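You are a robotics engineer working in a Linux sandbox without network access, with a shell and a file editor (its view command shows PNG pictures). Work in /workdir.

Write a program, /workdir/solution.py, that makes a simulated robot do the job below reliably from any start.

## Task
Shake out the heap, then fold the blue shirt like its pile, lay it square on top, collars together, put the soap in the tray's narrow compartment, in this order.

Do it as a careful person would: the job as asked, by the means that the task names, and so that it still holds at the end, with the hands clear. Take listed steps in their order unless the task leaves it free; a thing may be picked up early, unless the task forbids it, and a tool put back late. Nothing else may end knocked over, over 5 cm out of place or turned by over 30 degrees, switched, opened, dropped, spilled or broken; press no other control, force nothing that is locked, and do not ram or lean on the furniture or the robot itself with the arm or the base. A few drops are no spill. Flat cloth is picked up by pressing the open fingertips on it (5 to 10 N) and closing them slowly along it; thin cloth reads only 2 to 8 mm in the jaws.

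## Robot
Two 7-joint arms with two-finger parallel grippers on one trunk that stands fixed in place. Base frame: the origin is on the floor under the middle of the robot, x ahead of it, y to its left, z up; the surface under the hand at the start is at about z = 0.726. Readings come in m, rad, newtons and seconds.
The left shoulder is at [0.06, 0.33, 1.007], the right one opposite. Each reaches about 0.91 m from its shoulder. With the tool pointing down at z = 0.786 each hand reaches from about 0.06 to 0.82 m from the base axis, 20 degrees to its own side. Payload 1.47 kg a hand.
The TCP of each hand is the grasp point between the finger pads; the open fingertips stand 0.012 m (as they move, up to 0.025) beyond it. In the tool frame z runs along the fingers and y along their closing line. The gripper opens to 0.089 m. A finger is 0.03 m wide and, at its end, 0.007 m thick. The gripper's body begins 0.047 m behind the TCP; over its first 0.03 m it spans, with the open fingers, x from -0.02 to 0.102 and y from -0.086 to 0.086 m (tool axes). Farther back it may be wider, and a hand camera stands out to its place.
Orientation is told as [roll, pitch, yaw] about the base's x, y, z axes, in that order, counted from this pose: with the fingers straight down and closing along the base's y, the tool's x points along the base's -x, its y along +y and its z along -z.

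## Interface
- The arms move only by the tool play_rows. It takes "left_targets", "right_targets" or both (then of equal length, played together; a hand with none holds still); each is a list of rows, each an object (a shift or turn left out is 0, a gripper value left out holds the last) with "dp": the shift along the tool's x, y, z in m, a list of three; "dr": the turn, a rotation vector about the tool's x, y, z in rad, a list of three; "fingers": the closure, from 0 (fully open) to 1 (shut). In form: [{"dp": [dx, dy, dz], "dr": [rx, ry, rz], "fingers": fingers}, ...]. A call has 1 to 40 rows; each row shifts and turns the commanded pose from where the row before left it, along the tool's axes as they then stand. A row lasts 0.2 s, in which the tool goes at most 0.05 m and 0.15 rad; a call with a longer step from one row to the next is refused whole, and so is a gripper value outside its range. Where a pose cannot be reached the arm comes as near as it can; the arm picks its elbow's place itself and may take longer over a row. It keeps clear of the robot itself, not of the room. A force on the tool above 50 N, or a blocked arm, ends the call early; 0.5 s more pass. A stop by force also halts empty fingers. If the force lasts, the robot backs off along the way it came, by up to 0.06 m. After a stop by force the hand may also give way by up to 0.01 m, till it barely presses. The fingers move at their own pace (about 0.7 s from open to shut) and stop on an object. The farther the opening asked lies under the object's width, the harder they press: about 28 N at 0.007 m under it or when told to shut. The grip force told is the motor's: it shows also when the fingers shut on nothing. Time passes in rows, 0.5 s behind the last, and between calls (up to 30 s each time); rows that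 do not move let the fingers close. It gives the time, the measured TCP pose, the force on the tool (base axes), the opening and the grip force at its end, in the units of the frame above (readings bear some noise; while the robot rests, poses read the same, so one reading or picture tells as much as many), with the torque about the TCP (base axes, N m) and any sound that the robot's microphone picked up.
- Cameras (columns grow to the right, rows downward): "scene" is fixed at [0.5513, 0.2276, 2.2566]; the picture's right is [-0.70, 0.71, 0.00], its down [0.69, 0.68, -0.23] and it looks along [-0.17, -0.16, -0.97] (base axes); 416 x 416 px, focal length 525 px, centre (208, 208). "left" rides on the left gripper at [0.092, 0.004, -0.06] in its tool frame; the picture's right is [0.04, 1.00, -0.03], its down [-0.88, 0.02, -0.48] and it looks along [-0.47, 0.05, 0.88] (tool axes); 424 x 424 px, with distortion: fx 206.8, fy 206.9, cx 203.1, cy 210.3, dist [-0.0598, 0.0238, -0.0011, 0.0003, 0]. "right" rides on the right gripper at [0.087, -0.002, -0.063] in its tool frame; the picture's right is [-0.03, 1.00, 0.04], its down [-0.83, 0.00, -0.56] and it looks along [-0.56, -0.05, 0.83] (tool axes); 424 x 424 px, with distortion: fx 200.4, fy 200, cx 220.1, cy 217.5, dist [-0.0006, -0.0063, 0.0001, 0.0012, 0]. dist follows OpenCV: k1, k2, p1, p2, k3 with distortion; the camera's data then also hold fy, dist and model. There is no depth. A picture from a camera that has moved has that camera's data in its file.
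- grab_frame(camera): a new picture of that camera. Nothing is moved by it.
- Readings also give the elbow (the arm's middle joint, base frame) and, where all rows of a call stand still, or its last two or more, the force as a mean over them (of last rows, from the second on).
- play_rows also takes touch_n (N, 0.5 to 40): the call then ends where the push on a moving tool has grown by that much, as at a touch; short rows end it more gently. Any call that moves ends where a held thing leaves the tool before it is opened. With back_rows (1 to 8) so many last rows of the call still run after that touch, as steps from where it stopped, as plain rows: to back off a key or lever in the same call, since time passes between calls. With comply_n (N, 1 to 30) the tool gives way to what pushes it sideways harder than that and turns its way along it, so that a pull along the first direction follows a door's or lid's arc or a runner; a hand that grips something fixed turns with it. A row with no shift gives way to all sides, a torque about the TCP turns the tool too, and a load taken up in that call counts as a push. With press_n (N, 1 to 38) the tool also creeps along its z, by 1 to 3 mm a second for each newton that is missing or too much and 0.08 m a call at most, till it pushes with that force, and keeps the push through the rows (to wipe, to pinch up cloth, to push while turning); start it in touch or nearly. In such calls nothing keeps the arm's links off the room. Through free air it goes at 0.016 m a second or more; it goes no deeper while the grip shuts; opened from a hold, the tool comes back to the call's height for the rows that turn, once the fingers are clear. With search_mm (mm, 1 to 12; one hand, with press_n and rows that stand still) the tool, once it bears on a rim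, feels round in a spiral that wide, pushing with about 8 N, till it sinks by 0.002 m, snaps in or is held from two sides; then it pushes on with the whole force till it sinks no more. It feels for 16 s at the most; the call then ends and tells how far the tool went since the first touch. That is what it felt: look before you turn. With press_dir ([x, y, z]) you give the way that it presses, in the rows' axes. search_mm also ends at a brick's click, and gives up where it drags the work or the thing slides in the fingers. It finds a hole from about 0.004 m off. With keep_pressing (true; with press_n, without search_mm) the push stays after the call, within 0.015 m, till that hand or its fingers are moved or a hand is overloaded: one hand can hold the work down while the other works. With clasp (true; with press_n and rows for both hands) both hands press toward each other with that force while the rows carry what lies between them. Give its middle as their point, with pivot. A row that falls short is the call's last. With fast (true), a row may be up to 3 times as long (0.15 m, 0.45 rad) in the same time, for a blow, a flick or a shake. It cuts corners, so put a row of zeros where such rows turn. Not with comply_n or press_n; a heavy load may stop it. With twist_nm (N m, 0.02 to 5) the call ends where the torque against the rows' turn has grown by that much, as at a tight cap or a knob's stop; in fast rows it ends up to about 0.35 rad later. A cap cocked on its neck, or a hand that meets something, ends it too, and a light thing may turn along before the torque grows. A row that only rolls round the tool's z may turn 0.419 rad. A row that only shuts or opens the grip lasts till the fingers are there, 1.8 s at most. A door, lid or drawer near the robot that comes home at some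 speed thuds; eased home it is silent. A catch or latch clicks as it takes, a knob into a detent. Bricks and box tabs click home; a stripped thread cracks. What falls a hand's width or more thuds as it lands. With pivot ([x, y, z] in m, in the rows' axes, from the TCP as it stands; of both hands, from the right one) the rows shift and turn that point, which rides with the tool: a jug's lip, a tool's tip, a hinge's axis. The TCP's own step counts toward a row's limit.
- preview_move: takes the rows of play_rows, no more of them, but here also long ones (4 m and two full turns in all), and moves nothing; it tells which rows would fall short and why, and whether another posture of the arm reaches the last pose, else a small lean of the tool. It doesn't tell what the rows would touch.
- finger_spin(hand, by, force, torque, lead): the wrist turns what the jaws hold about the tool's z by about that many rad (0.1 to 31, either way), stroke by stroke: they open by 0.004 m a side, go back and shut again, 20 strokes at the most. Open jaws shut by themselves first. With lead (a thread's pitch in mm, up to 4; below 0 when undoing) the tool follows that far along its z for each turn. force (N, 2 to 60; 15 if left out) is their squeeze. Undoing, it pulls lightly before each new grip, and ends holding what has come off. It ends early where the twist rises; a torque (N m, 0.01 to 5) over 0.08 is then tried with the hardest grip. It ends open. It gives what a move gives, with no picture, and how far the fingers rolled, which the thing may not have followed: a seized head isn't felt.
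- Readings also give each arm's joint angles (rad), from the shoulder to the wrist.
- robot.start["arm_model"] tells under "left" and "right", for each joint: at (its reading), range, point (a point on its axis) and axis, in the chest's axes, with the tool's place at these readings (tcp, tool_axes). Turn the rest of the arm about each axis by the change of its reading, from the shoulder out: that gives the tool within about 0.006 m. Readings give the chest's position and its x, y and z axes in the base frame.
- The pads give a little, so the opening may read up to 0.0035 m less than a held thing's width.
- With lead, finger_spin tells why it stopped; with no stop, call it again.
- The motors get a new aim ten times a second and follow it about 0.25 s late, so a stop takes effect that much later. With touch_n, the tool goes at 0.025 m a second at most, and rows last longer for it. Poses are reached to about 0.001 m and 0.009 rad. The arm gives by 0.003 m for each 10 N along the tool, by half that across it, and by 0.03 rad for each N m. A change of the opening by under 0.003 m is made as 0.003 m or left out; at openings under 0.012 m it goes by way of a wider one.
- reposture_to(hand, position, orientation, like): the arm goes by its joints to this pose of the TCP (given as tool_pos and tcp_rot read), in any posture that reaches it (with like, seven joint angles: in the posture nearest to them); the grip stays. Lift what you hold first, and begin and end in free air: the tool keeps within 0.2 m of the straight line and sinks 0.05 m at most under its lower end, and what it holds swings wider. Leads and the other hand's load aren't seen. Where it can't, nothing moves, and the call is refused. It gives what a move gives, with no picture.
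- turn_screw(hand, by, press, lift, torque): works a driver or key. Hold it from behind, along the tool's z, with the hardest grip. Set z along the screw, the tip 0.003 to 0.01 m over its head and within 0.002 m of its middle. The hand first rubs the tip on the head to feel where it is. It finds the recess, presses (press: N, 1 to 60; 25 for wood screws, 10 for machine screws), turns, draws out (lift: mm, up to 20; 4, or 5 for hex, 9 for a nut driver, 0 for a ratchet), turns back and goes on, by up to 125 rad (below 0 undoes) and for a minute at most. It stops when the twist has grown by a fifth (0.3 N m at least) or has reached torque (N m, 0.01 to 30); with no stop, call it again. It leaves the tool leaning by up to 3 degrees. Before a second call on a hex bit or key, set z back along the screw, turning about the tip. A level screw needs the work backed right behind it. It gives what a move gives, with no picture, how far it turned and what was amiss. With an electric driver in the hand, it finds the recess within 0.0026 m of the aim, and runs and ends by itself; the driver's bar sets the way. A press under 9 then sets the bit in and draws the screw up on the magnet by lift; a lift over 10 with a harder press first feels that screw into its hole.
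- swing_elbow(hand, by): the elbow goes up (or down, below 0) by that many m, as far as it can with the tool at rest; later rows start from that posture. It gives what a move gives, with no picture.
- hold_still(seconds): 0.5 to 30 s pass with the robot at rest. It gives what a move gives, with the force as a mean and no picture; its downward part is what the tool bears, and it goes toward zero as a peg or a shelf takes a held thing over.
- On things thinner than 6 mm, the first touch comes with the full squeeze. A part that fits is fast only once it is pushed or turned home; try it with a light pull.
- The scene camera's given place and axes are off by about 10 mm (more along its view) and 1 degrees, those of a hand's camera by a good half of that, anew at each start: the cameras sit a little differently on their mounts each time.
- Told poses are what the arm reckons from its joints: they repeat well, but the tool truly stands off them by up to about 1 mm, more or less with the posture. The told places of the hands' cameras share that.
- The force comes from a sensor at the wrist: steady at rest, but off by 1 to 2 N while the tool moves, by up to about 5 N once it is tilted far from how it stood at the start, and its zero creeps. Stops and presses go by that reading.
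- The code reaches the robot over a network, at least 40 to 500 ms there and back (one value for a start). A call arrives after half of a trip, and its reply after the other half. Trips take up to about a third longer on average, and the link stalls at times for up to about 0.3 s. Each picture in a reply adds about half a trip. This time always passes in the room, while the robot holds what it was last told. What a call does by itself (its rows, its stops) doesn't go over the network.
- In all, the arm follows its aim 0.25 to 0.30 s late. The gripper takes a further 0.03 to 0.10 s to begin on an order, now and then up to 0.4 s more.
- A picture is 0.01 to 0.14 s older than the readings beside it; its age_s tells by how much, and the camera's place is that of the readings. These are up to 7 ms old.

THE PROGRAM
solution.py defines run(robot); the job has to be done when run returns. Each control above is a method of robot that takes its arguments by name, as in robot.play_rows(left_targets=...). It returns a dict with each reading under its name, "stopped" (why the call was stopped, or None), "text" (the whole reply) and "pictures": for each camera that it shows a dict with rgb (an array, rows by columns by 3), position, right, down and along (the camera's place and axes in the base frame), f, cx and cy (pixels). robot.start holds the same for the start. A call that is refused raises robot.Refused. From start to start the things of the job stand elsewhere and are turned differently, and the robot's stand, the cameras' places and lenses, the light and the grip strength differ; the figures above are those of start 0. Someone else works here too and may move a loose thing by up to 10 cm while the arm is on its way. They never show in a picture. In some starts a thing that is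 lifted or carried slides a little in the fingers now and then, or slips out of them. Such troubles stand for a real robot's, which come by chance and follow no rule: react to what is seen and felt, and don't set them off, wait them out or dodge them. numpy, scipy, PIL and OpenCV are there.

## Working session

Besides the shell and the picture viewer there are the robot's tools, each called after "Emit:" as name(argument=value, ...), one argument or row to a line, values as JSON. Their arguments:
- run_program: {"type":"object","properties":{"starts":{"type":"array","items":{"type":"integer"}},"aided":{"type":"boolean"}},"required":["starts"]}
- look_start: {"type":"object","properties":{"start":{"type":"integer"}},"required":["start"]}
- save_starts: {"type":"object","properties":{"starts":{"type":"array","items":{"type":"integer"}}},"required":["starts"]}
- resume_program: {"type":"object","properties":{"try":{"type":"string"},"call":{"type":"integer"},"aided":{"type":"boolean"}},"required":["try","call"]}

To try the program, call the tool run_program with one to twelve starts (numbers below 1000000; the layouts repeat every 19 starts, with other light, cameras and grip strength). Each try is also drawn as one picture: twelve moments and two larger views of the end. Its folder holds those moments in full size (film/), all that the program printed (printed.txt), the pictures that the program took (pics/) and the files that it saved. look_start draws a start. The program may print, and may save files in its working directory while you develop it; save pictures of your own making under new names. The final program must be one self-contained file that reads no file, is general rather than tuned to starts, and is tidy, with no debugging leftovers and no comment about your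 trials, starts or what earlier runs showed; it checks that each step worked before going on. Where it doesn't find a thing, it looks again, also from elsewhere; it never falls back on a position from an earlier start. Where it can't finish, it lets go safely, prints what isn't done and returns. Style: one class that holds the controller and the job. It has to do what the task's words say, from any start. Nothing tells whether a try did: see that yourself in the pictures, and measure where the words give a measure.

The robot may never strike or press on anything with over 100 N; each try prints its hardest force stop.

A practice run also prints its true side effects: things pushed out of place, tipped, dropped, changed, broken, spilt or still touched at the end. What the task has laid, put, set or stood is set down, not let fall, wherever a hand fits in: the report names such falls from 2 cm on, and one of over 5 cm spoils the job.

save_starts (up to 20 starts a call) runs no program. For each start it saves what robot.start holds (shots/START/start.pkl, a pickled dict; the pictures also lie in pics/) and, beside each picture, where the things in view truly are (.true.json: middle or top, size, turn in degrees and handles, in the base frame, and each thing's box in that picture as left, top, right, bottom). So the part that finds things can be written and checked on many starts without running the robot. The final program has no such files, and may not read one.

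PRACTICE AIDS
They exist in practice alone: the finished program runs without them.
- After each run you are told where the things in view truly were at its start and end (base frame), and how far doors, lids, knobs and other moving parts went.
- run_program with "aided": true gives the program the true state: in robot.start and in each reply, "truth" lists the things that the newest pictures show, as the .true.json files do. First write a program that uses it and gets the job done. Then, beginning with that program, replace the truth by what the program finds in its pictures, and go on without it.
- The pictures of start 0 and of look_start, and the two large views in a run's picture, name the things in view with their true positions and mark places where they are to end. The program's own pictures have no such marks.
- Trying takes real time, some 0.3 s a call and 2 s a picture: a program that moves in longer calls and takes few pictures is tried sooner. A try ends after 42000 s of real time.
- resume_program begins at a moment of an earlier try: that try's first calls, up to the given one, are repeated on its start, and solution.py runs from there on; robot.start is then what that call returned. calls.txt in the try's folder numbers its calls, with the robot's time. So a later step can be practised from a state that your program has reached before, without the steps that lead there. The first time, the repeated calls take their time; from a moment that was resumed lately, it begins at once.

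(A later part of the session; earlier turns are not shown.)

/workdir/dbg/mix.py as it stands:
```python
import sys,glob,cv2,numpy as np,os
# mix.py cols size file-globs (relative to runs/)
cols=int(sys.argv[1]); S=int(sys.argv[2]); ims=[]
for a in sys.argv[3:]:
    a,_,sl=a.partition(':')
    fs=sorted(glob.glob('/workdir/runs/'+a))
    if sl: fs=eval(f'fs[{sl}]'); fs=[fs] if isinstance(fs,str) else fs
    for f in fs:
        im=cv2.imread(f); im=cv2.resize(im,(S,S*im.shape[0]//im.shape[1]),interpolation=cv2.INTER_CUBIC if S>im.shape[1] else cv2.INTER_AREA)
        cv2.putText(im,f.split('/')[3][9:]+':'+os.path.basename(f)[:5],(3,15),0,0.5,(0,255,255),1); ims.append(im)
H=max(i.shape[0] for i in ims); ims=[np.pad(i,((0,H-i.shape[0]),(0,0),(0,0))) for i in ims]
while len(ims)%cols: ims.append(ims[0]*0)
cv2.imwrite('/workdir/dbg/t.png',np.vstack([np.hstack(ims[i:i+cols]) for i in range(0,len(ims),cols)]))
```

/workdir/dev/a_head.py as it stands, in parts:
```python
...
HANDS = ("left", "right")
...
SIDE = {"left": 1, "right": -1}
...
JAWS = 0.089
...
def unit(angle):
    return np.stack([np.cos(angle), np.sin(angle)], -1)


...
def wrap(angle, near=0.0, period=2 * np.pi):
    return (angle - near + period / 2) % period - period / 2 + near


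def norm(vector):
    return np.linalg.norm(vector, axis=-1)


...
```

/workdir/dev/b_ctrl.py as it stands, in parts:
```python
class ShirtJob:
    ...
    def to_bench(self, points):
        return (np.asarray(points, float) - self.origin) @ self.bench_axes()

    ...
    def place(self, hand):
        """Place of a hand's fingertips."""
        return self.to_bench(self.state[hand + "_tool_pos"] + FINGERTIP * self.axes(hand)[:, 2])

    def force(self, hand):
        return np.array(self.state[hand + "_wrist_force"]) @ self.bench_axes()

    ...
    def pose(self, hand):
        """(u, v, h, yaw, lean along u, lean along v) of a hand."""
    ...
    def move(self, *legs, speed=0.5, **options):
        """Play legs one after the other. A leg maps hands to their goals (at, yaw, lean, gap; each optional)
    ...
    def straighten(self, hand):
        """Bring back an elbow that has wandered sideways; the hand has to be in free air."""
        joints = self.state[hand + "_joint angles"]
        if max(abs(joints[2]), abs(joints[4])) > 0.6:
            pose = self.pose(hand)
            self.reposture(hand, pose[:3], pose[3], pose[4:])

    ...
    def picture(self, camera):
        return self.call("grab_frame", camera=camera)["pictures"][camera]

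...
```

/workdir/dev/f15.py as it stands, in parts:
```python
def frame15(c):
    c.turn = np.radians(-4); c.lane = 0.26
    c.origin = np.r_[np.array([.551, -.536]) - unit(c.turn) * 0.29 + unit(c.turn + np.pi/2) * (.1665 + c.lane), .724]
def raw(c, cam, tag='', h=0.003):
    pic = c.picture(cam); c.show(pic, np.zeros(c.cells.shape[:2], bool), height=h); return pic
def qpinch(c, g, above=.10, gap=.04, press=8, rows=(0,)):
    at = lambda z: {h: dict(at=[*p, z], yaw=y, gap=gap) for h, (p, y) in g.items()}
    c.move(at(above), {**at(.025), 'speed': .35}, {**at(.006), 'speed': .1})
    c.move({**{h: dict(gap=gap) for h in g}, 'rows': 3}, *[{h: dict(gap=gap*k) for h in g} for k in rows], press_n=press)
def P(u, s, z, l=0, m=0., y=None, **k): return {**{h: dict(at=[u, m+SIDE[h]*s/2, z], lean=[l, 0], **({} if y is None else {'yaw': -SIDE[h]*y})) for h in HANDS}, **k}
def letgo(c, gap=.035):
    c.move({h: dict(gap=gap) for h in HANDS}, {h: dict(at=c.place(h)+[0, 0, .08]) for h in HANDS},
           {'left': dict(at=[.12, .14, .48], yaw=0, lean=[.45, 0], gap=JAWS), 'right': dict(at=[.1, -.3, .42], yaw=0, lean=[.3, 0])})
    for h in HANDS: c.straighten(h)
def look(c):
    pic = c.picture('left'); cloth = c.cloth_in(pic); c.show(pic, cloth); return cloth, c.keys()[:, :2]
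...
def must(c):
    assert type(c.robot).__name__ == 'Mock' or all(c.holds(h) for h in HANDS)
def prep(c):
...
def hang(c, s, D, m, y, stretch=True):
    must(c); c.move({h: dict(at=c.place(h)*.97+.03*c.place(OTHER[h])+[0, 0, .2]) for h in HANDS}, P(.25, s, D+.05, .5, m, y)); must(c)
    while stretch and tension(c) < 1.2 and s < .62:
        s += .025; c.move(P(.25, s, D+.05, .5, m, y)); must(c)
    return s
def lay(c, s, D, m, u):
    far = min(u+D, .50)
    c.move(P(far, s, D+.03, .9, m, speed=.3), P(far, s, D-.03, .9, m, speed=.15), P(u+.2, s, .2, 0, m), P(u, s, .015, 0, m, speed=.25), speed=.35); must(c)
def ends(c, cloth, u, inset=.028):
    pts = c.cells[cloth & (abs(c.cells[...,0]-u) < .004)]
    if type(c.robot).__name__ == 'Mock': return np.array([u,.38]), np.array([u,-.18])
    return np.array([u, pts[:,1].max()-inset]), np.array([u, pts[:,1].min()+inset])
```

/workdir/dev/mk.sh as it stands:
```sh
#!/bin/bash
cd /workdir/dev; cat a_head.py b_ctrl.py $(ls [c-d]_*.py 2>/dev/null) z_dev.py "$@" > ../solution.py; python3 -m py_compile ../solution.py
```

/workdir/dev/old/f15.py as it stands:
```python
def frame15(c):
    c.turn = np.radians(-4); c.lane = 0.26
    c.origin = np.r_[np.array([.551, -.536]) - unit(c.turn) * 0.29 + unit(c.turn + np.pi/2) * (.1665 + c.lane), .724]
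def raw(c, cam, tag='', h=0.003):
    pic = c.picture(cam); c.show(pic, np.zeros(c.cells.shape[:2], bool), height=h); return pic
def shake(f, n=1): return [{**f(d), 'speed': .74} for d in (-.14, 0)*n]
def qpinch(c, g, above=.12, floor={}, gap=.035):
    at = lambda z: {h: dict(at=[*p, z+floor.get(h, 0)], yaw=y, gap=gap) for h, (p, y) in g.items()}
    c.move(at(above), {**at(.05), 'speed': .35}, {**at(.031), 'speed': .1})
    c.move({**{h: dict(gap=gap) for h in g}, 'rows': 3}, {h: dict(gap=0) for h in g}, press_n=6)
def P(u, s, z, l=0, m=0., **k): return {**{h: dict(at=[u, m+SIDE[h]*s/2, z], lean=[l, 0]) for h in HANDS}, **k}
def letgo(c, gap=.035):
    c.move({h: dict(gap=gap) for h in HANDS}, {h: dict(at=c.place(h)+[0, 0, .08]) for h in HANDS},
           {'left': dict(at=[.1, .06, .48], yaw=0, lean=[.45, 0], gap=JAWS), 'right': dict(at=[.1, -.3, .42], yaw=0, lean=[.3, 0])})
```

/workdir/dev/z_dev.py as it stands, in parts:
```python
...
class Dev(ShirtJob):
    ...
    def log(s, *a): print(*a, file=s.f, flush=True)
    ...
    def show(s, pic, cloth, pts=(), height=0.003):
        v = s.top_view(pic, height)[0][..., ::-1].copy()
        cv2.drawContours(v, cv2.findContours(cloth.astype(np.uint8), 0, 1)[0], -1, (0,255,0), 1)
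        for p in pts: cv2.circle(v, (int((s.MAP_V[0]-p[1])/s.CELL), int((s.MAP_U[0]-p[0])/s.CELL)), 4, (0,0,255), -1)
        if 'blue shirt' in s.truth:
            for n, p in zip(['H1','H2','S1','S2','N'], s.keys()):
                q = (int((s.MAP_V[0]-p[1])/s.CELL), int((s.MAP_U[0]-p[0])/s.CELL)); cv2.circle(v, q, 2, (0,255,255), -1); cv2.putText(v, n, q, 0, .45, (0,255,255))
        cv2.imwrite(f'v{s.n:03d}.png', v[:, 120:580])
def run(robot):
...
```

```bash
cd /workdir; cut -c1-160 runs/015*/log.txt; python3 dbg/mix.py 3 500 '015*/v*.png' '015*/pics/*scene.png:-2:'
```

```text
[1] repo 3s t=71.9  r:[ 0.1  -0.3   0.42] w=62.3 F=[-0.4  0.6 -0.2]
[2] repo 1s t=73.7  l:[0.149 0.2   0.399] w=61.6 F=[0.5 0.3 0.2]
[3] play 5s t=80.2  l:[0.151 0.379 0.2  ] w=50.2 F=[-0.1 -0.   0.1]
[4] repo 2s t=83.9  l:[0.25  0.305 0.15 ] w=50.2 F=[2.  0.3 1.1]
[5] play 6s t=86.5  l:[0.3   0.311 0.056] w=6.1 F=[ 1.8 -0.2  3.5]
[6] play 15s t=89.7  l:[0.6   0.309 0.058] w=6.5 F=[1.  0.9 3. ]
[7] play 2s t=92.1  l:[0.399 0.303 0.198] w=30.0 F=[-0.1  0.1  0. ]
[8] play 12s t=95.7  l:[0.361 0.268 0.007] w=39.9 F=[ 0.2 -0.4  1.3] r:[0.05  0.161 0.007] w=40.3 F=[-0.6  0.3  0.4]
[9] play 77s t=102.3  l:[0.363 0.269 0.004] w=4.9 F=[-0.5  0.4  6.2] r:[0.05  0.162 0.004] w=4.6 F=[-1.  -0.5  5.6]
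[10] play 39s t=106.3  l:[0.256 0.38  0.627] w=4.6 F=[ 1.6  0.3 -0.2] r:[ 0.249 -0.122  0.626] w=2.7 F=[-0.5  0.8 -0.9]
[11] play 12s t=107.7  l:[0.25  0.393 0.63 ] w=4.6 F=[ 1.5 -0.3  0.3] r:[ 0.25  -0.132  0.63 ] w=2.7 F=[-0.5  1.  -0.9]
[12] play 10s t=108.9  l:[0.25  0.405 0.631] w=4.9 F=[ 1.8 -0.4 -0.1] r:[ 0.25  -0.144  0.629] w=2.7 F=[-0.5  1.6 -0.9]
[13] play 9s t=110.1  l:[0.25  0.417 0.629] w=4.6 F=[ 1.4 -1.8  0.2] r:[ 0.25  -0.158  0.63 ] w=2.7 F=[-0.3  2.6 -0.7]
[14] play 44s t=115.3  l:[0.001 0.421 0.016] w=4.6 F=[ 0.6 -2.4  0.1] r:[ 0.001 -0.159  0.015] w=2.7 F=[-0.1  2.2  0.2]
[15] play 17s t=118.1  l:[0.12  0.139 0.479] w=88.9 F=[0.9 0.4 0.3] r:[ 0.101 -0.3    0.42 ] w=35.0 F=[-0.4  0.5  0. ]
[16] repo 1s t=120.4  l:[0.121 0.14  0.479] w=88.9 F=[1.1 0.5 0.4]
[17] pic left [-3, 48, 2] [42, 39, 0] [45, -13, 0] [10, 0, 1] [14, -18, 1] 0.77
[0.387 0.372] [ 0.3  -0.14]
[18] play 5s t=123.9  l:[0.387 0.372 0.007] w=39.9 F=[ 0.   0.  -0.2] r:[ 0.299 -0.14   0.005] w=39.5 F=[-0.1 -0.   0.3]
[19] play 21s t=126.2  l:[0.39  0.372 0.003] w=2.3 F=[-0.6  0.4  8.7] r:[ 0.301 -0.138  0.002] w=4.9 F=[-0.8  1.3  8.7]
[20] play 25s t=128.8  l:[0.251 0.394 0.622] w=2.3 F=[ 2.4 -0.6 -0.7] r:[ 0.255 -0.134  0.624] w=4.6 F=[ 0.5  1.2 -1.6]
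[21] play 10s t=130.1  l:[0.249 0.408 0.631] w=2.3 F=[ 1.2 -1.9 -0.2] r:[ 0.249 -0.146  0.632] w=4.6 F=[-0.2  2.4 -0.7]
[22] play 40s t=135.1  l:[-0.     0.407  0.017] w=2.3 F=[ 0.1 -1.5 -0.3] r:[-0.    -0.151  0.015] w=4.6 F=[0.4 2.  0.2]
[23] play 14s t=138.8  l:[0.122 0.14  0.478] w=88.9 F=[0.7 0.6 0.3] r:[ 0.103 -0.297  0.42 ] w=35.3 F=[-0.4  0.2 -0.3]
[24] repo 1s t=141.0  l:[0.122 0.141 0.477] w=88.9 F=[0.8 0.8 0.4]
[25] pic left [39, 40, 2] [2, 39, 2] [11, -11, 1] [50, -10, 0] [15, -22, 0] 0.83
[0.061 0.4  ] [ 0.015 -0.18 ]
[26] play 8s t=145.1  l:[0.061 0.401 0.008] w=50.2 F=[-0.5  0.1 -0.3] r:[ 0.013 -0.181  0.007] w=50.5 F=[-0.3  0.7  0.5]
[27] play 70s t=152.9  l:[0.064 0.4   0.003] w=5.7 F=[-1.1  1.1  8.3] r:[ 0.018 -0.179  0.003] w=5.3 F=[0.3 1.6 9.9]
[28] play 27s t=156.3  l:[0.251 0.402 0.525] w=3.0 F=[ 0.9  0.8 -0.4] r:[ 0.251 -0.145  0.523] w=4.6 F=[-0.5  0.8 -0.7]
[29] play 13s t=158.4  l:[0.25  0.418 0.53 ] w=3.0 F=[ 1.2  0.5 -0.3] r:[ 0.251 -0.158  0.53 ] w=4.6 F=[-0.2  0.9 -0.8]
[30] play 8s t=159.6  l:[0.25 0.43 0.53] w=3.0 F=[ 1.4 -0.3 -0.3] r:[ 0.249 -0.169  0.53 ] w=4.6 F=[-0.3  1.2 -0.6]
[31] play 8s t=160.8  l:[0.249 0.441 0.53 ] w=3.0 F=[ 1.3 -1.4 -0.6] r:[ 0.25  -0.182  0.531] w=4.6 F=[-0.4  2.9 -0.8]
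[32] pic scene [26, 45, 20] [23, 43, 50] [28, -7, 44] [23, -3, 5] [25, -20, 39] 0.14
[33] play 38s t=166.0  l:[0.012 0.444 0.014] w=3.0 F=[-0.2 -2.1 -0.1] r:[ 0.007 -0.181  0.017] w=4.6 F=[ 0.3  2.1 -0.1]
[34] play 16s t=169.9  l:[0.125 0.138 0.478] w=88.9 F=[1.  0.6 0.1] r:[ 0.104 -0.297  0.418] w=34.6 F=[-0.2  0.3  0.1]
[35] pic left [35, 46, 0] [1, 42, 0] [12, -7, 1] [46, -2, 0] [15, -20, 0] 0.8
[0.29  0.432] [ 0.29  -0.152]
[36] play 8s t=174.2  l:[0.29  0.434 0.007] w=50.2 F=[-0.2 -0.1 -0.5] r:[ 0.29  -0.154  0.007] w=50.5 F=[-0.3  0.4  0.4]
[37] play 64s t=181.8  l:[0.293 0.434 0.003] w=3.4 F=[-2.3 -0.8  8.9] r:[ 0.292 -0.153  0.002] w=6.1 F=[-0.7  1.2  7.8]
[38] play 24s t=184.4  l:[0.118 0.433 0.186] w=3.4 F=[-0.2 -0.4 -0.8] r:[ 0.12  -0.151  0.186] w=4.2 F=[-0.2  0.6 -0.8]
[39] pic scene [11, 46, 15] [1, 42, 0] [10, -6, 3] [15, -8, 0] [11, -20, 6] 0.35
[40] play 24s t=187.7  l:[0.29  0.431 0.017] w=3.4 F=[-0.5 -0.3 -0.2] r:[ 0.29  -0.151  0.018] w=4.2 F=[-0.4  0.5  0.2]
[41] play 16s t=191.5  l:[0.121 0.142 0.48 ] w=88.9 F=[0.8 0.9 0.2] r:[ 0.1   -0.3    0.421] w=35.0 F=[-0.2  0.2 -0.2]
[42] pic left [26, 46, 1] [1, 42, 0] [12, -6, 2] [15, -8, 0] [17, -19, 0] 0.59
```

View /workdir/dbg/t.png

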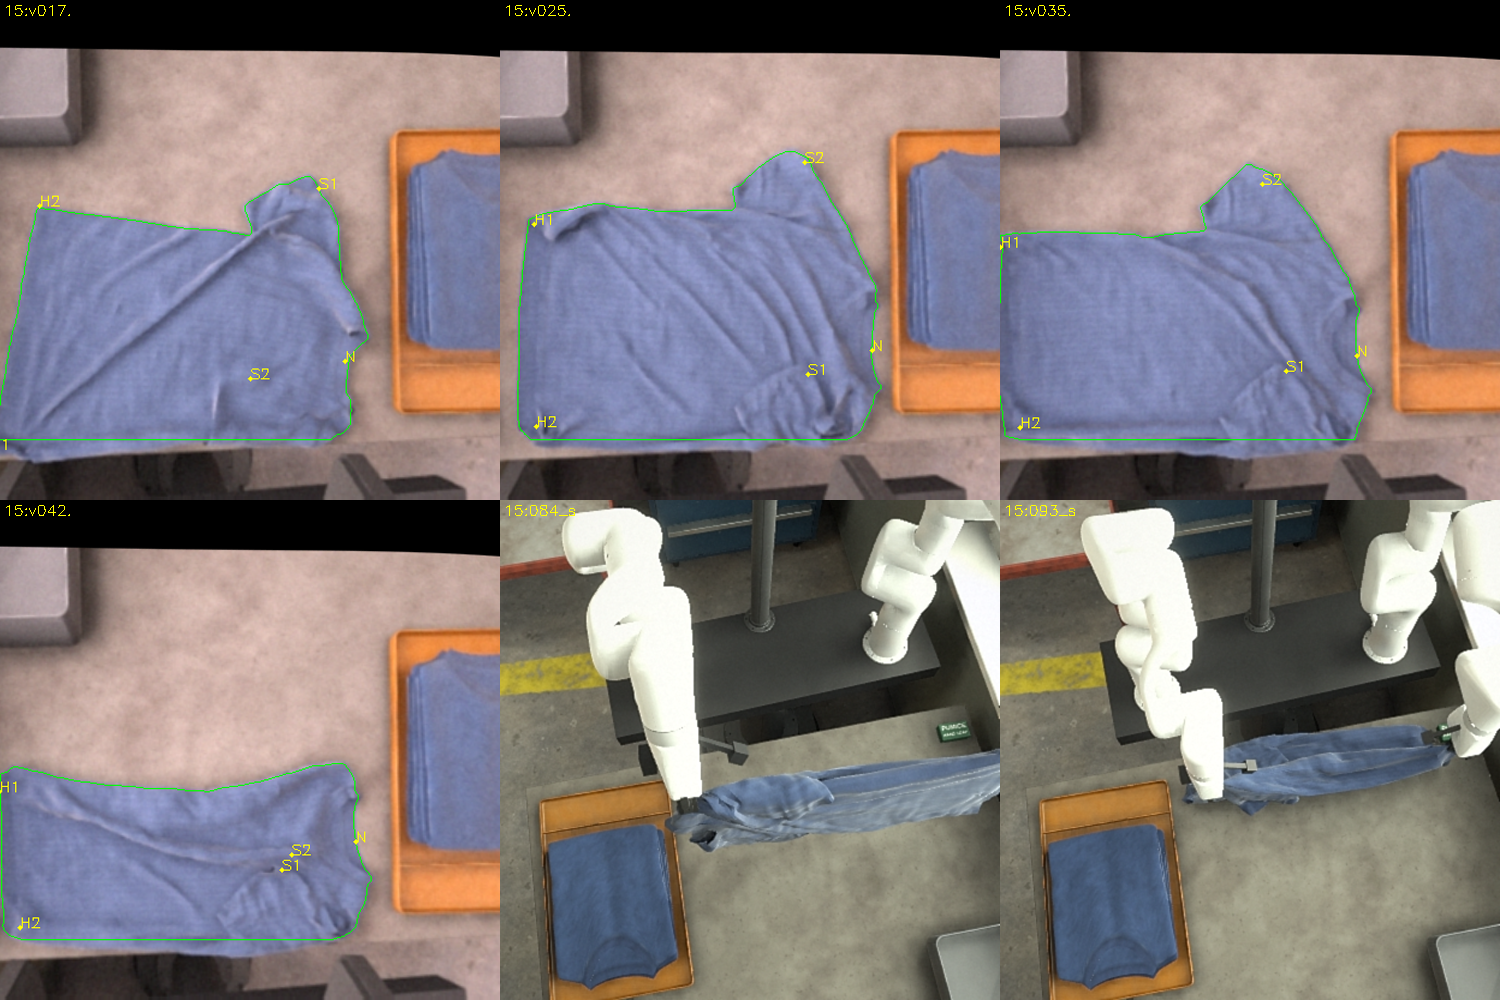

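```bash
cd /workdir/dev; tail -19 ../runs/015_start15/calls.txt | head -3; sed -i 's/{\*\*at(.006), /{**at(.003), /' f15.py; sed -i 's/v\[:, 120:580\]/v[:, 80:540]/' z_dev.py; cat >> f15.py <<'E'
def fake(c): return type(c.robot).__name__ == 'Mock'
def two(c, cloth, uh, us, yl, yr, **k):
    q, p = ends(c, cloth, uh)[0], ends(c, cloth, us)[1]; c.log(q, p); assert q[1]-p[1] > .42
    qpinch(c, {'left': (q, yl), 'right': (p, yr)}, **k); must(c); return norm(q-p), (q+p)[1]/2
def edge(c, cloth, axis, at, default):
    if fake(c): return default
    pts = c.cells[cloth & (abs(c.cells[...,1-axis]-at) < .004)][:, axis]; return pts.min(), pts.max()
def shove(c, v0, v1):
    d = np.sign(v1-v0); R = lambda v, z, **k: {'right': dict(at=[.31, v, z], lean=[0, .3*d], yaw=-d*np.pi/2, gap=JAWS), **k}
    c.move(R(v0-d*.04, .15), R(v0-d*.04, .0, speed=.2), R(v1-d*.015, .0, speed=.12)); c.move(R(v1-d*.03, .0), R(v1-d*.04, .15))
def drape(c, s, m, u, floor, L=.365):
    far = u+L
    c.move(P(far-.05, s, floor+L+.05, 0, m, 0), P(far, s, floor+L+.03, 0, m, speed=.12), P(far, s, floor+L+.01, 0, m, rows=3), speed=.25); c.picture('scene')
    c.move(P(far-.06, s, floor+L-.04, 0, m), P(u+.03, s, floor+.06, 0, m), P(u, s, floor+.025, 0, m), speed=.18)
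E
cat > e13.py <<'E'
def experiment(c):
    frame15(c); m = .12; cloth, K = look(c)
    s, _ = two(c, cloth, .30, .312, -np.pi/2, np.pi/2, gap=.045, press=8)
    s = hang(c, s, .50, m, np.pi/2)
    c.move(P(.0, s, .53, 0, m), P(.0, s, .47, 0, m, speed=.15), P(.42, s, .06, 0, m), P(.44, s, .015, 0, m, speed=.15), speed=.3); letgo(c); cloth, K = look(c)
    s, m = two(c, cloth, .17, .17, -np.pi/2, np.pi/2, gap=.045, press=8); u = .17
    c.move(P(u+.03, s+.02, .10, 0, m), P(u+.15, s+.03, .22, 0, m), P(u+.17, s+.03, .19, 0, m), speed=.25)
    c.move(P(u, s+.03, .018, 0, m), speed=.2); letgo(c); cloth, K = look(c)
    vc = .135 if fake(c) else c.cells[cloth][:, 1].min()+.365
    a, b = edge(c, cloth, 0, vc, (.165, .45)); s = b-a-.05; u = (a+b)/2
    qpinch(c, {'left': ([b-.028, vc], -np.pi/2), 'right': ([a+.028, vc], -np.pi/2)}, gap=.045, press=8); must(c)
    Q = lambda u, v, z, t: {h: dict(at=[*([u, v]+SIDE[h]*s/2*unit(t)), z], yaw=t-np.pi/2) for h in HANDS}
    c.move(Q(u, vc-.08, .2, 0), speed=.2); c.picture('scene')
    c.move(Q(u, vc-.14, .42, 0), *[Q(u, vc-.14+.1*t, .42, t) for t in np.radians([30, 60, 90])], speed=.2); must(c)
    drape(c, s, .33, .05, 0); letgo(c); cloth, K = look(c)
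    shove(c, -.593, -.19); c.move({'right': dict(at=[.1, 0, .25], yaw=0)})
    a, b = edge(c, cloth, 1, .09, (.19, .47)); s = b-a-.05
    qpinch(c, {'left': ([edge(c, cloth, 0, b-.03, (.05,))[0]+.022, b-.028], 0), 'right': ([edge(c, cloth, 0, a+.03, (.05,))[0]+.022, a+.028], 0)}, gap=.045, press=8); must(c)
    c.move(P(.35, s, .38, 0, (a+b)/2), P(.36, s, .45, 0, (a+b)/2), speed=.2); c.picture('scene'); must(c)
    T = c.to_bench(c.truth['folded blue shirt']['centre']) if not fake(c) else [.34, -.02]; c.log(T)
    if T[1] < -.2: T = [.335, -.025]
    drape(c, s, T[1], T[0]-.186+.02, .04, .345); letgo(c); raw(c, 'left', h=.05); c.picture('scene')
E
./mk.sh f15.py e13.py; python3 mock.py 15
```

```text
55 141.0 s reposture_to
56 141.4 s grab_frame
57 145.1 s play_rows
15 t=88 9:lwhip=0.751 13:lwhip=0.791 15:rwhip=0.741 15:arms=0.039 16:arms=0.038 17:arms=0.035 19:arms=-0.003
```

```bash
cd /workdir/dev; sed -i 's/press=8, rows=(0,)):/press=8, rows=(0,), tilt=0):/; s/dict(at=\[\*p, z\], yaw=y, gap=gap)/dict(at=[*p, z+tilt*.02], yaw=y, gap=gap, lean=[0, -SIDE[h]*tilt])/' f15.py; sed -i 's/\[a+.028, vc\], -np.pi\/2)}, gap=.045, press=8/&, tilt=.15/; s/yaw=t-np.pi\/2)/yaw=t-np.pi\/2, lean=[0, -SIDE[h]*.25*np.cos(t)])/' e13.py; ./mk.sh f15.py e13.py; python3 mock.py 15
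```

```text
15 t=88 9:lwhip=0.751 13:lwhip=0.791 23:rwhip=0.778
```

Emit:
resume_program(
  try="015_start15",
  call=56,
  aided=true,
)

```text
start 15: the program ran to its end; ended at 239 s after 30 calls; force stops 0; side effects: van tray was pushed out of place; van soap is still touched; work shirt is still touched; shirt basket hangs over the edge; picture: runs/016_start15/film.png
truly, at the start (base frame, m): blue shirt middle [0.498, -0.016, 0.764], its own corners (two of the hem, then the upper outer ends) [[0.41, -0.032, 0.726], [0.532, -0.028, 0.725], [0.48, -0.176, 0.73], [0.438, 0.034, 0.725]], the middle of its top edge [0.613, -0.063, 0.728], 13% lying open; soap middle [0.388, 0.294, 0.738], turned -168.0 degrees; tray's narrow compartment top [0.341, -0.521, 0.728], turned -94.0 degrees
truly, at the end (base frame, m): blue shirt middle [0.495, 0.233, 0.738], its own corners (two of the hem, then the upper outer ends) [[0.57, 0.35, 0.733], [0.562, 0.077, 0.733], [0.561, 0.12, 0.729], [0.617, 0.325, 0.733]], the middle of its top edge [0.701, 0.2, 0.726], 39% lying open; soap middle [0.354, 0.427, 0.738], turned 97.0 degrees; tray's narrow compartment top [0.39, -0.123, 0.728], turned -101.0 degrees; orange van tray middle [0.596, -0.163, 0.734], turned -101.0 degrees; folded blue shirt middle [0.633, -0.169, 0.758], turned -100.0 degrees; folded blue shirt middle [0.65, -0.175, 0.737], turned -102.0 degrees
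```

```bash
cd /workdir; cut -c1-200 runs/016*/log.txt; python3 dbg/mix.py 4 440 '016*/v*.png:1:' '016*/pics/*scene.png:-5:'
```

```text
[1] pic left [39, 40, 2] [2, 39, 2] [11, -11, 1] [50, -10, 0] [15, -22, 0] 0.83
[0.3   0.392] [ 0.312 -0.184]
[2] play 11s t=146.0  l:[0.301 0.393 0.005] w=45.2 F=[-0.3  0.1 -0.3] r:[ 0.311 -0.184  0.002] w=45.2 F=[-0.1  0.3  0.6]
[3] play 78s t=152.6  l:[0.303 0.393 0.002] w=4.6 F=[-1.3  0.2  8.7] r:[ 0.314 -0.184  0.002] w=3.4 F=[-0.4  0.6  8.2]
[4] play 29s t=155.0  l:[0.25  0.405 0.543] w=3.4 F=[ 1.8  0.  -1.4] r:[ 0.252 -0.169  0.544] w=3.4 F=[ 0.1  0.6 -1.8]
[5] play 11s t=156.2  l:[0.249 0.42  0.551] w=3.4 F=[ 0.8 -0.  -0.5] r:[ 0.25  -0.181  0.552] w=3.4 F=[-0.5  0.9 -0.9]
[6] play 11s t=157.4  l:[0.25  0.433 0.549] w=3.4 F=[ 1.  -0.7 -0.4] r:[ 0.25  -0.192  0.55 ] w=3.4 F=[-0.3  2.  -0.7]
[7] play 56s t=162.4  l:[0.439 0.435 0.017] w=3.4 F=[-0.2 -1.4  0.5] r:[ 0.441 -0.194  0.017] w=3.4 F=[-0.6  1.9  0.1]
[8] play 19s t=165.5  l:[0.12  0.138 0.477] w=88.5 F=[1.1 0.8 0.2] r:[ 0.102 -0.3    0.42 ] w=35.0 F=[-0.1  0.4 -0.2]
[9] pic left [37, 42, 1] [16, 44, 1] [-3, -6, 1] [29, -10, 0] [31, -21, 0] 0.73
[0.17  0.408] [ 0.17 -0.17]
[10] play 8s t=169.1  l:[0.168 0.409 0.003] w=45.2 F=[-0.5 -0.2  0.5] r:[ 0.168 -0.168  0.003] w=44.8 F=[-0.3  0.1  0.2]
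[11] play 103s t=175.7  l:[0.17  0.408 0.003] w=3.4 F=[-0.9  0.   8.2] r:[ 0.17  -0.168  0.002] w=4.2 F=[-0.8  0.2  7.7]
[12] play 46s t=179.1  l:[0.339 0.422 0.187] w=2.7 F=[-0.3 -1.  -0.7] r:[ 0.339 -0.185  0.185] w=4.2 F=[-0.3  1.1 -0.3]
[13] play 40s t=182.4  l:[0.17  0.425 0.018] w=2.7 F=[-0.3 -0.9 -0.2] r:[ 0.171 -0.186  0.017] w=4.2 F=[0.1 1.3 0. ]
[14] play 18s t=185.9  l:[0.119 0.141 0.479] w=88.9 F=[1.2 0.7 0.1] r:[ 0.101 -0.302  0.42 ] w=35.3 F=[-0.4  0.3 -0.1]
[15] pic left [36, 41, 0] [15, 45, 0] [30, -7, 1] [29, -10, 0] [31, -21, 0] 0.57
[16] play 11s t=189.7  l:[0.441 0.128 0.011] w=45.6 F=[-1.3  0.6  6.4] r:[0.185 0.129 0.005] w=45.2 F=[-0.6  0.1  0.6]
[17] play 118s t=196.9  l:[0.442 0.127 0.01 ] w=4.6 F=[-3.1  0.6  7.8] r:[0.189 0.13  0.005] w=4.9 F=[ 2.6 -0.   8.2]
[18] play 38s t=199.1  l:[0.443 0.048 0.189] w=4.6 F=[-3.9 -0.5 -1.2] r:[0.184 0.049 0.194] w=4.9 F=[ 4.7  0.  -0.8]
[19] pic scene [35, 20, 0] [13, 23, 0] [27, -1, 0] [30, -7, 0] [30, -19, 0] 0.38
[20] play 71s t=204.8  l:[0.314 0.277 0.42 ] w=4.2 F=[ 0.3 -3.4 -0.7] r:[0.313 0.02  0.42 ] w=4.9 F=[-0.2  4.  -0.5]
[21] play 38s t=208.0  l:[0.415 0.459 0.375] w=4.2 F=[ 0.7 -3.6 -0.5] r:[0.415 0.201 0.374] w=4.9 F=[-0.8  4.1 -0.7]
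[22] pic scene [39, 48, 10] [37, 18, 7] [41, 22, 16] [42, 45, 9] [46, 29, 5] 0.14
[23] play 61s t=212.9  l:[0.05  0.463 0.027] w=4.2 F=[ 0.4 -5.4  0.5] r:[0.052 0.202 0.027] w=4.9 F=[-0.   4.7  0.1]
[24] play 33s t=217.4  l:[0.121 0.139 0.477] w=88.9 F=[0.9 0.9 0.1] r:[ 0.101 -0.299  0.422] w=35.0 F=[-0.3  0.4  0. ]
[25] pic left [25, 46, 1] [26, 19, 1] [25, 23, 1] [30, 44, 1] [39, 32, 0] 0.39
[26] play 7s t=224.6  r:[ 0.313 -0.215  0.005] w=90.4 F=[ -0.5 -11.7   7.7]
[27] play 2s t=226.3  row 3 (right hand): the held thing left the tool; the commanded pose is now the r:[ 0.309 -0.22   0.142] w=88.9 F=[-0.1 -0.1  0.3]
[28] play 2s t=229.2  r:[ 0.1   -0.002  0.25 ] w=88.9 F=[-0.5  0.1  0. ]
[29] play 14s t=232.4  l:[0.025 0.481 0.007] w=49.8 F=[-0.3  1.2 12.3] r:[0.038 0.19  0.005] w=45.2 F=[-0.4  0.7  3.2]
[30] play 122s t=239.0  l:[0.024 0.48  0.009] w=27.7 F=[-0.2 -3.   7.6] r:[0.038 0.193 0.006] w=8.4 F=[0.1 3.7 7.7]
Traceback (most recent call last):
  File "solution.py", line 294, in run
    try: experiment(c)
         ~~~~~~~~~~^^^
  File "solution.py", line 369, in experiment
    qpinch(c, {'left': ([edge(c, cloth, 0, b-.03, (.05,))[0]+.022, b-.028], 0), 'right': ([edge(c, cloth, 0, a+.03, (.05,))[0]+.022, a+.028], 0)}, gap=.045, press=8); must(c)
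                                                                                                                                                                       ~~~~^^^
  File "solution.py", line 316, in must
    assert type(c.robot).__name__ == 'Mock' or all(c.holds(h) for h in HANDS)
           ^^^^^^^^^^^^^^^^^^^^^^^^^^^^^^^^^^^^^^^^^^^^^^^^^^^^^^^^^^^^^^^^^^
AssertionError
```

View /workdir/dbg/t.png

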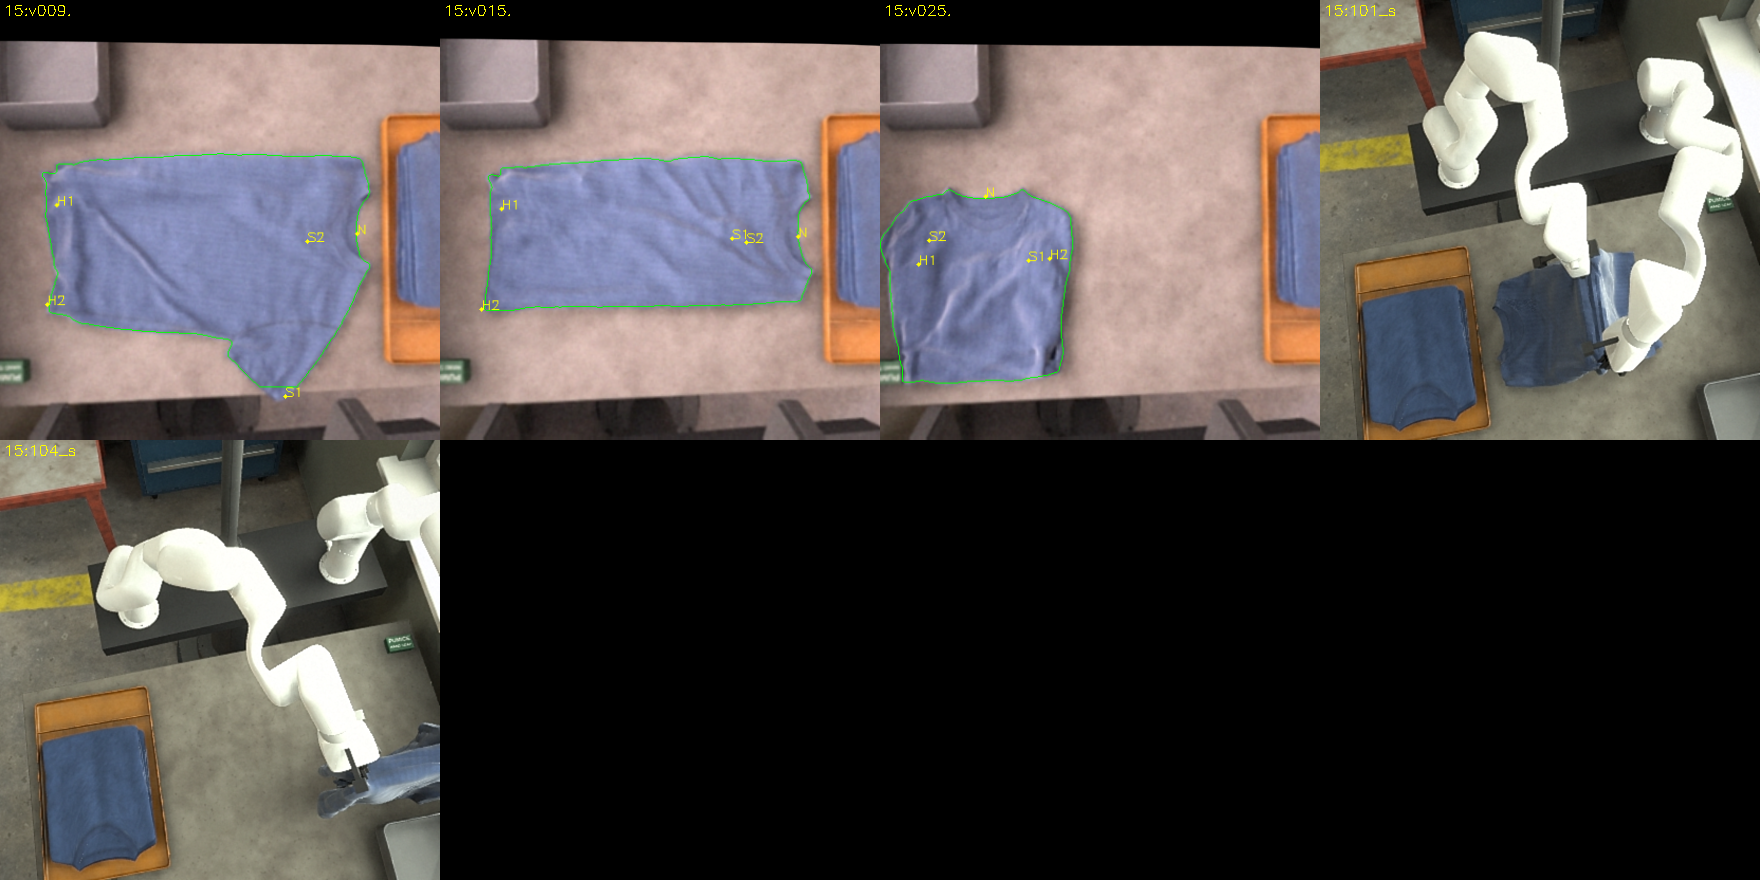

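```bash
cd /workdir/dev; cat >> f15.py <<'E'
def settle(c, hands, want=6):
    for i in range(5):
        F = {h: c.force(h)[2] for h in hands}
        if fake(c) or all(want/2 < f < want+7 for f in F.values()): break
        c.move({h: dict(at=c.place(h)-[0, 0, .003 if F[h] < 1.2 else want*.0003+(want-F[h])*.0002], lean=c.pose(h)[4:]) for h in hands})
def qpinch(c, g, above=.10, gap=.04, tilt=0, floor=0, **k):
    at = lambda z: {h: dict(at=[*p, z+tilt*.015+floor], yaw=y, gap=gap, lean=[0, -SIDE[h]*tilt]) for h, (p, y) in g.items()}
    c.move(at(above), {**at(.02), 'speed': .35}, {**at(.0), 'speed': .1}); settle(c, g)
    c.move({h: dict(gap=0) for h in g})
def letgo(c, gap=.035, v=.16):
    c.move({h: dict(gap=gap) for h in HANDS}, {h: dict(at=c.place(h)+[0, 0, .08], lean=c.pose(h)[4:]) for h in HANDS},
           {'left': dict(at=[.15, .3, .2]), 'right': dict(at=[.3, -.3, .25])},
           {'left': dict(at=[.12, v, .48], yaw=0, lean=[.45, 0], gap=JAWS), 'right': dict(at=[.1, -.4, .42], yaw=0, lean=[.3, 0])})
    for h in HANDS: c.straighten(h)
E
cat > e14.py <<'E'
def experiment(c):
    frame15(c); m = .09; prep(c); f = fake(c)
    qpinch(c, {'left': ([.085,-.075], -np.pi/2), 'right': ([.42,-.075], 0)}, .14)
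    s = hang(c, .53, .58, m, np.pi/2); lay(c, s, .52, m, 0); letgo(c); cloth, K = look(c)
    s, _ = two(c, cloth, K[4,0]+.16, K[:2,0].max()-.035, 0, 0)
    s = hang(c, .55, .58, m, np.pi/2); lay(c, s, .52, m, 0); letgo(c); cloth, K = look(c)
    s, _ = two(c, cloth, K[4,0]+.135, K[:2,0].max()-.095, -np.pi/2, np.pi/2, gap=.045); m = .175
    s = hang(c, s+.02, .50, m, np.pi/2)
    c.move(P(.0, s, .53, 0, m), P(.0, s, .46, 0, m, speed=.15), P(.38, s, .06, 0, m), P(.40, s, .015, 0, m, speed=.15), speed=.3); letgo(c); cloth, K = look(c)
    u = .14; s, m = two(c, cloth, u, u, -np.pi/2, np.pi/2, gap=.045)
    c.move(P(u+.03, s+.02, .10, 0, m), P(u+.15, s+.03, .22, 0, m), P(u+.17, s+.03, .19, 0, m), P(u, s+.03, .015, 0, m, speed=.2), speed=.25)
    letgo(c); cloth, K = look(c)
    vc = .16 if f else c.cells[cloth & (c.cells[..., 0] > .12)][:, 1].max()-.36
    a, b = edge(c, cloth, 0, vc, (.13, .41)); s = b-a-.06; u = (a+b)/2
    qpinch(c, {'left': ([a+.026, vc], -np.pi/2), 'right': ([b-.026, vc], np.pi/2)}, gap=.036, tilt=.25, floor=.003); must(c)
    Q = lambda u, v, z, t=0: {h: dict(at=[*([u, v]-SIDE[h]*s/2*unit(t)), z], lean=[0, -SIDE[h]*.25]) for h in HANDS}
    c.move(Q(u, vc+.03, .09), Q(u, vc+.18, .21), Q(u, vc+.18, .18), Q(u, vc, .025), speed=.2); letgo(c); cloth, K = look(c)
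    shove(c, -.593, -.27); c.move({'right': dict(at=[.1, -.3, .45], yaw=0, lean=[.4, 0])}); c.picture('right'); c.picture('left')
    t = c.truth["tray's narrow compartment"]; th = np.radians(t['yaw']+90)-c.turn; G = c.to_bench(t['top'])[:2]-unit(th)*(t['size'][1]/2+.004)
    if f: G += [0, .31]
    c.log(G, th); R = lambda p, z, th, **k: {'right': dict(at=[*p, z], yaw=th-np.pi/2, **k)}
    c.move(R(G, .08, th, gap=.04), {**R(G, .0065, th), 'speed': .15}, {'right': dict(gap=0)})
    A = G+.35*unit(th); A += unit(th)*(u-A[0])/np.cos(th); vf = .16 if f else np.percentile(c.cells[cloth][:, 1], .5)
    c.move(*[R(A-.35*unit(x), .008, x) for x in np.linspace(th, np.pi/2, 9)], R([u, vf-.53], .008, np.pi/2), speed=.18)
    c.move({'right': dict(gap=.04)}, R([u, vf-.53], .15, np.pi/2)); raw(c, 'left', h=.02)
    t = c.truth['folded blue shirt']; T = c.to_bench(t['centre'])[:2]; th = wrap(np.radians(t['yaw'])-c.turn, 0, np.pi); c.log(T, th)
    if f: T, th = np.array([u, -.07]), 0
    assert abs(th) < .3 and abs(T[0]-u) < .06
    a, b = edge(c, cloth, 0, vf+.04, (.13, .41)); s = b-a-.06
    qpinch(c, {'left': ([a+.026, vf+.022], -np.pi/2), 'right': ([b-.026, vf+.022], np.pi/2)}, gap=.036, tilt=.25, floor=.008); must(c)
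    E = T-unit(th+np.pi/2)*.163
    c.move(Q(u, vf+.02, .08), Q(*(E+unit(th+np.pi/2)*.25), .08, th), Q(*E, .075, th), Q(*E, .06, th), speed=.12)
    letgo(c, v=0); raw(c, 'left', h=.055); c.picture('scene'); c.picture('right')
E
./mk.sh f15.py e14.py; python3 mock.py 15
```

```text
15 t=121 8:arms=-0.008 10:arms=0.005
Traceback (most recent call last):
  File "/workdir/solution.py", line 294, in run
    try: experiment(c)
         ~~~~~~~~~~^^^
  File "/workdir/solution.py", line 391, in experiment
    t = c.truth['folded blue shirt']; T = c.to_bench(t['centre'])[:2]; th = wrap(np.radians(t['yaw'])-c.turn, 0, np.pi); c.log(T, th)
        ~~~~~~~^^^^^^^^^^^^^^^^^^^^^
KeyError: 'folded blue shirt'
```

```bash
cd /workdir/dev; sed -i "s/t = c.truth\['folded blue shirt'\]; T/t = c.truth['orange van tray' if f else 'folded blue shirt']; T/" e14.py; ./mk.sh f15.py e14.py; python3 mock.py 15
```

```text
15 t=138 8:arms=-0.008 10:arms=0.005 48:arms=0.074 49:arms=0.084
```

```bash
cd /workdir/dev; sed -i "s/Q = lambda u, v, z, t=0: \(.*\)lean=\[0, -SIDE\[h\]\*.25\]/Q = lambda u, v, z, t=0, l=.25: \1lean=[.4*(l-.25), -l] if h == 'left' else [0, .25]/; s/.08, th), Q(\*E, .075, th), Q(\*E, .06, th)/.08, th, .6), Q(*E, .075, th, 1.), Q(*E, .06, th, 1.)/" e14.py; sed -i "s/{'left': dict(at=\[.15, .3, .2\]), 'right': dict(at=\[.3, -.3, .25\])},/{'left': dict(at=[.15, .3, .2])}, {'right': dict(at=[.3, -.3, .25])},/; s/c.place(h)+\[0, 0, .08\], lean=c.pose/c.place(h)+[0, .02*SIDE[h], .05], lean=c.pose/" f15.py; ./mk.sh f15.py e14.py; python3 mock.py 15
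```

```text
15 t=142 8:arms=-0.008 10:arms=0.005 39:rwhip=0.72 42:rlim3=-0.051 43:rlim3=-0.0 43:rlim1=-0.006 48:rlim1=-0.008 49:rlim1=-0.0
```

```bash
cd /workdir/dev; sed -i "s/c.move({'right': dict(at=\[.1, -.3, .45\], yaw=0, lean=\[.4, 0\])}); c.picture('right')/c.reposture('right', [.1, -.3, .45], 0, [.4, 0]); c.picture('right')/; s/np.pi\/2)); raw(c, 'left', h=.02)/np.pi\/2)); c.straighten('right'); raw(c, 'left', h=.02)/" e14.py; ./mk.sh f15.py e14.py; python3 mock.py 15
```

```text
15 t=142 8:arms=-0.008 10:arms=0.005
```

Emit:
resume_program(
  try="004_start15",
  call=31,
  aided=true,
)

```text
start 15: the program ran to its end; ended at 241 s after 54 calls; force stops 0; side effects: van tray was pushed out of place; shirt basket hangs over the edge; picture: runs/017_start15/film.png
truly, at the start (base frame, m): blue shirt middle [0.498, -0.016, 0.764], its own corners (two of the hem, then the upper outer ends) [[0.41, -0.032, 0.726], [0.532, -0.028, 0.725], [0.48, -0.176, 0.73], [0.438, 0.034, 0.725]], the middle of its top edge [0.613, -0.063, 0.728], 13% lying open; soap middle [0.388, 0.294, 0.738], turned -168.0 degrees; tray's narrow compartment top [0.341, -0.521, 0.728], turned -94.0 degrees
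truly, at the end (base frame, m): blue shirt middle [0.581, 0.189, 0.738], its own corners (two of the hem, then the upper outer ends) [[0.428, 0.052, 0.726], [0.65, 0.034, 0.726], [0.574, 0.267, 0.725], [0.592, 0.276, 0.73]], the middle of its top edge [0.605, 0.402, 0.726], 34% lying open; soap middle [0.392, 0.307, 0.738], turned -176.0 degrees; tray's narrow compartment top [0.565, -0.46, 0.728], turned -33.0 degrees; orange van tray middle [0.678, -0.283, 0.734], turned -33.0 degrees; folded blue shirt middle [0.703, -0.252, 0.758], turned -32.0 degrees; folded blue shirt middle [0.699, -0.241, 0.737], turned -34.0 degrees
```

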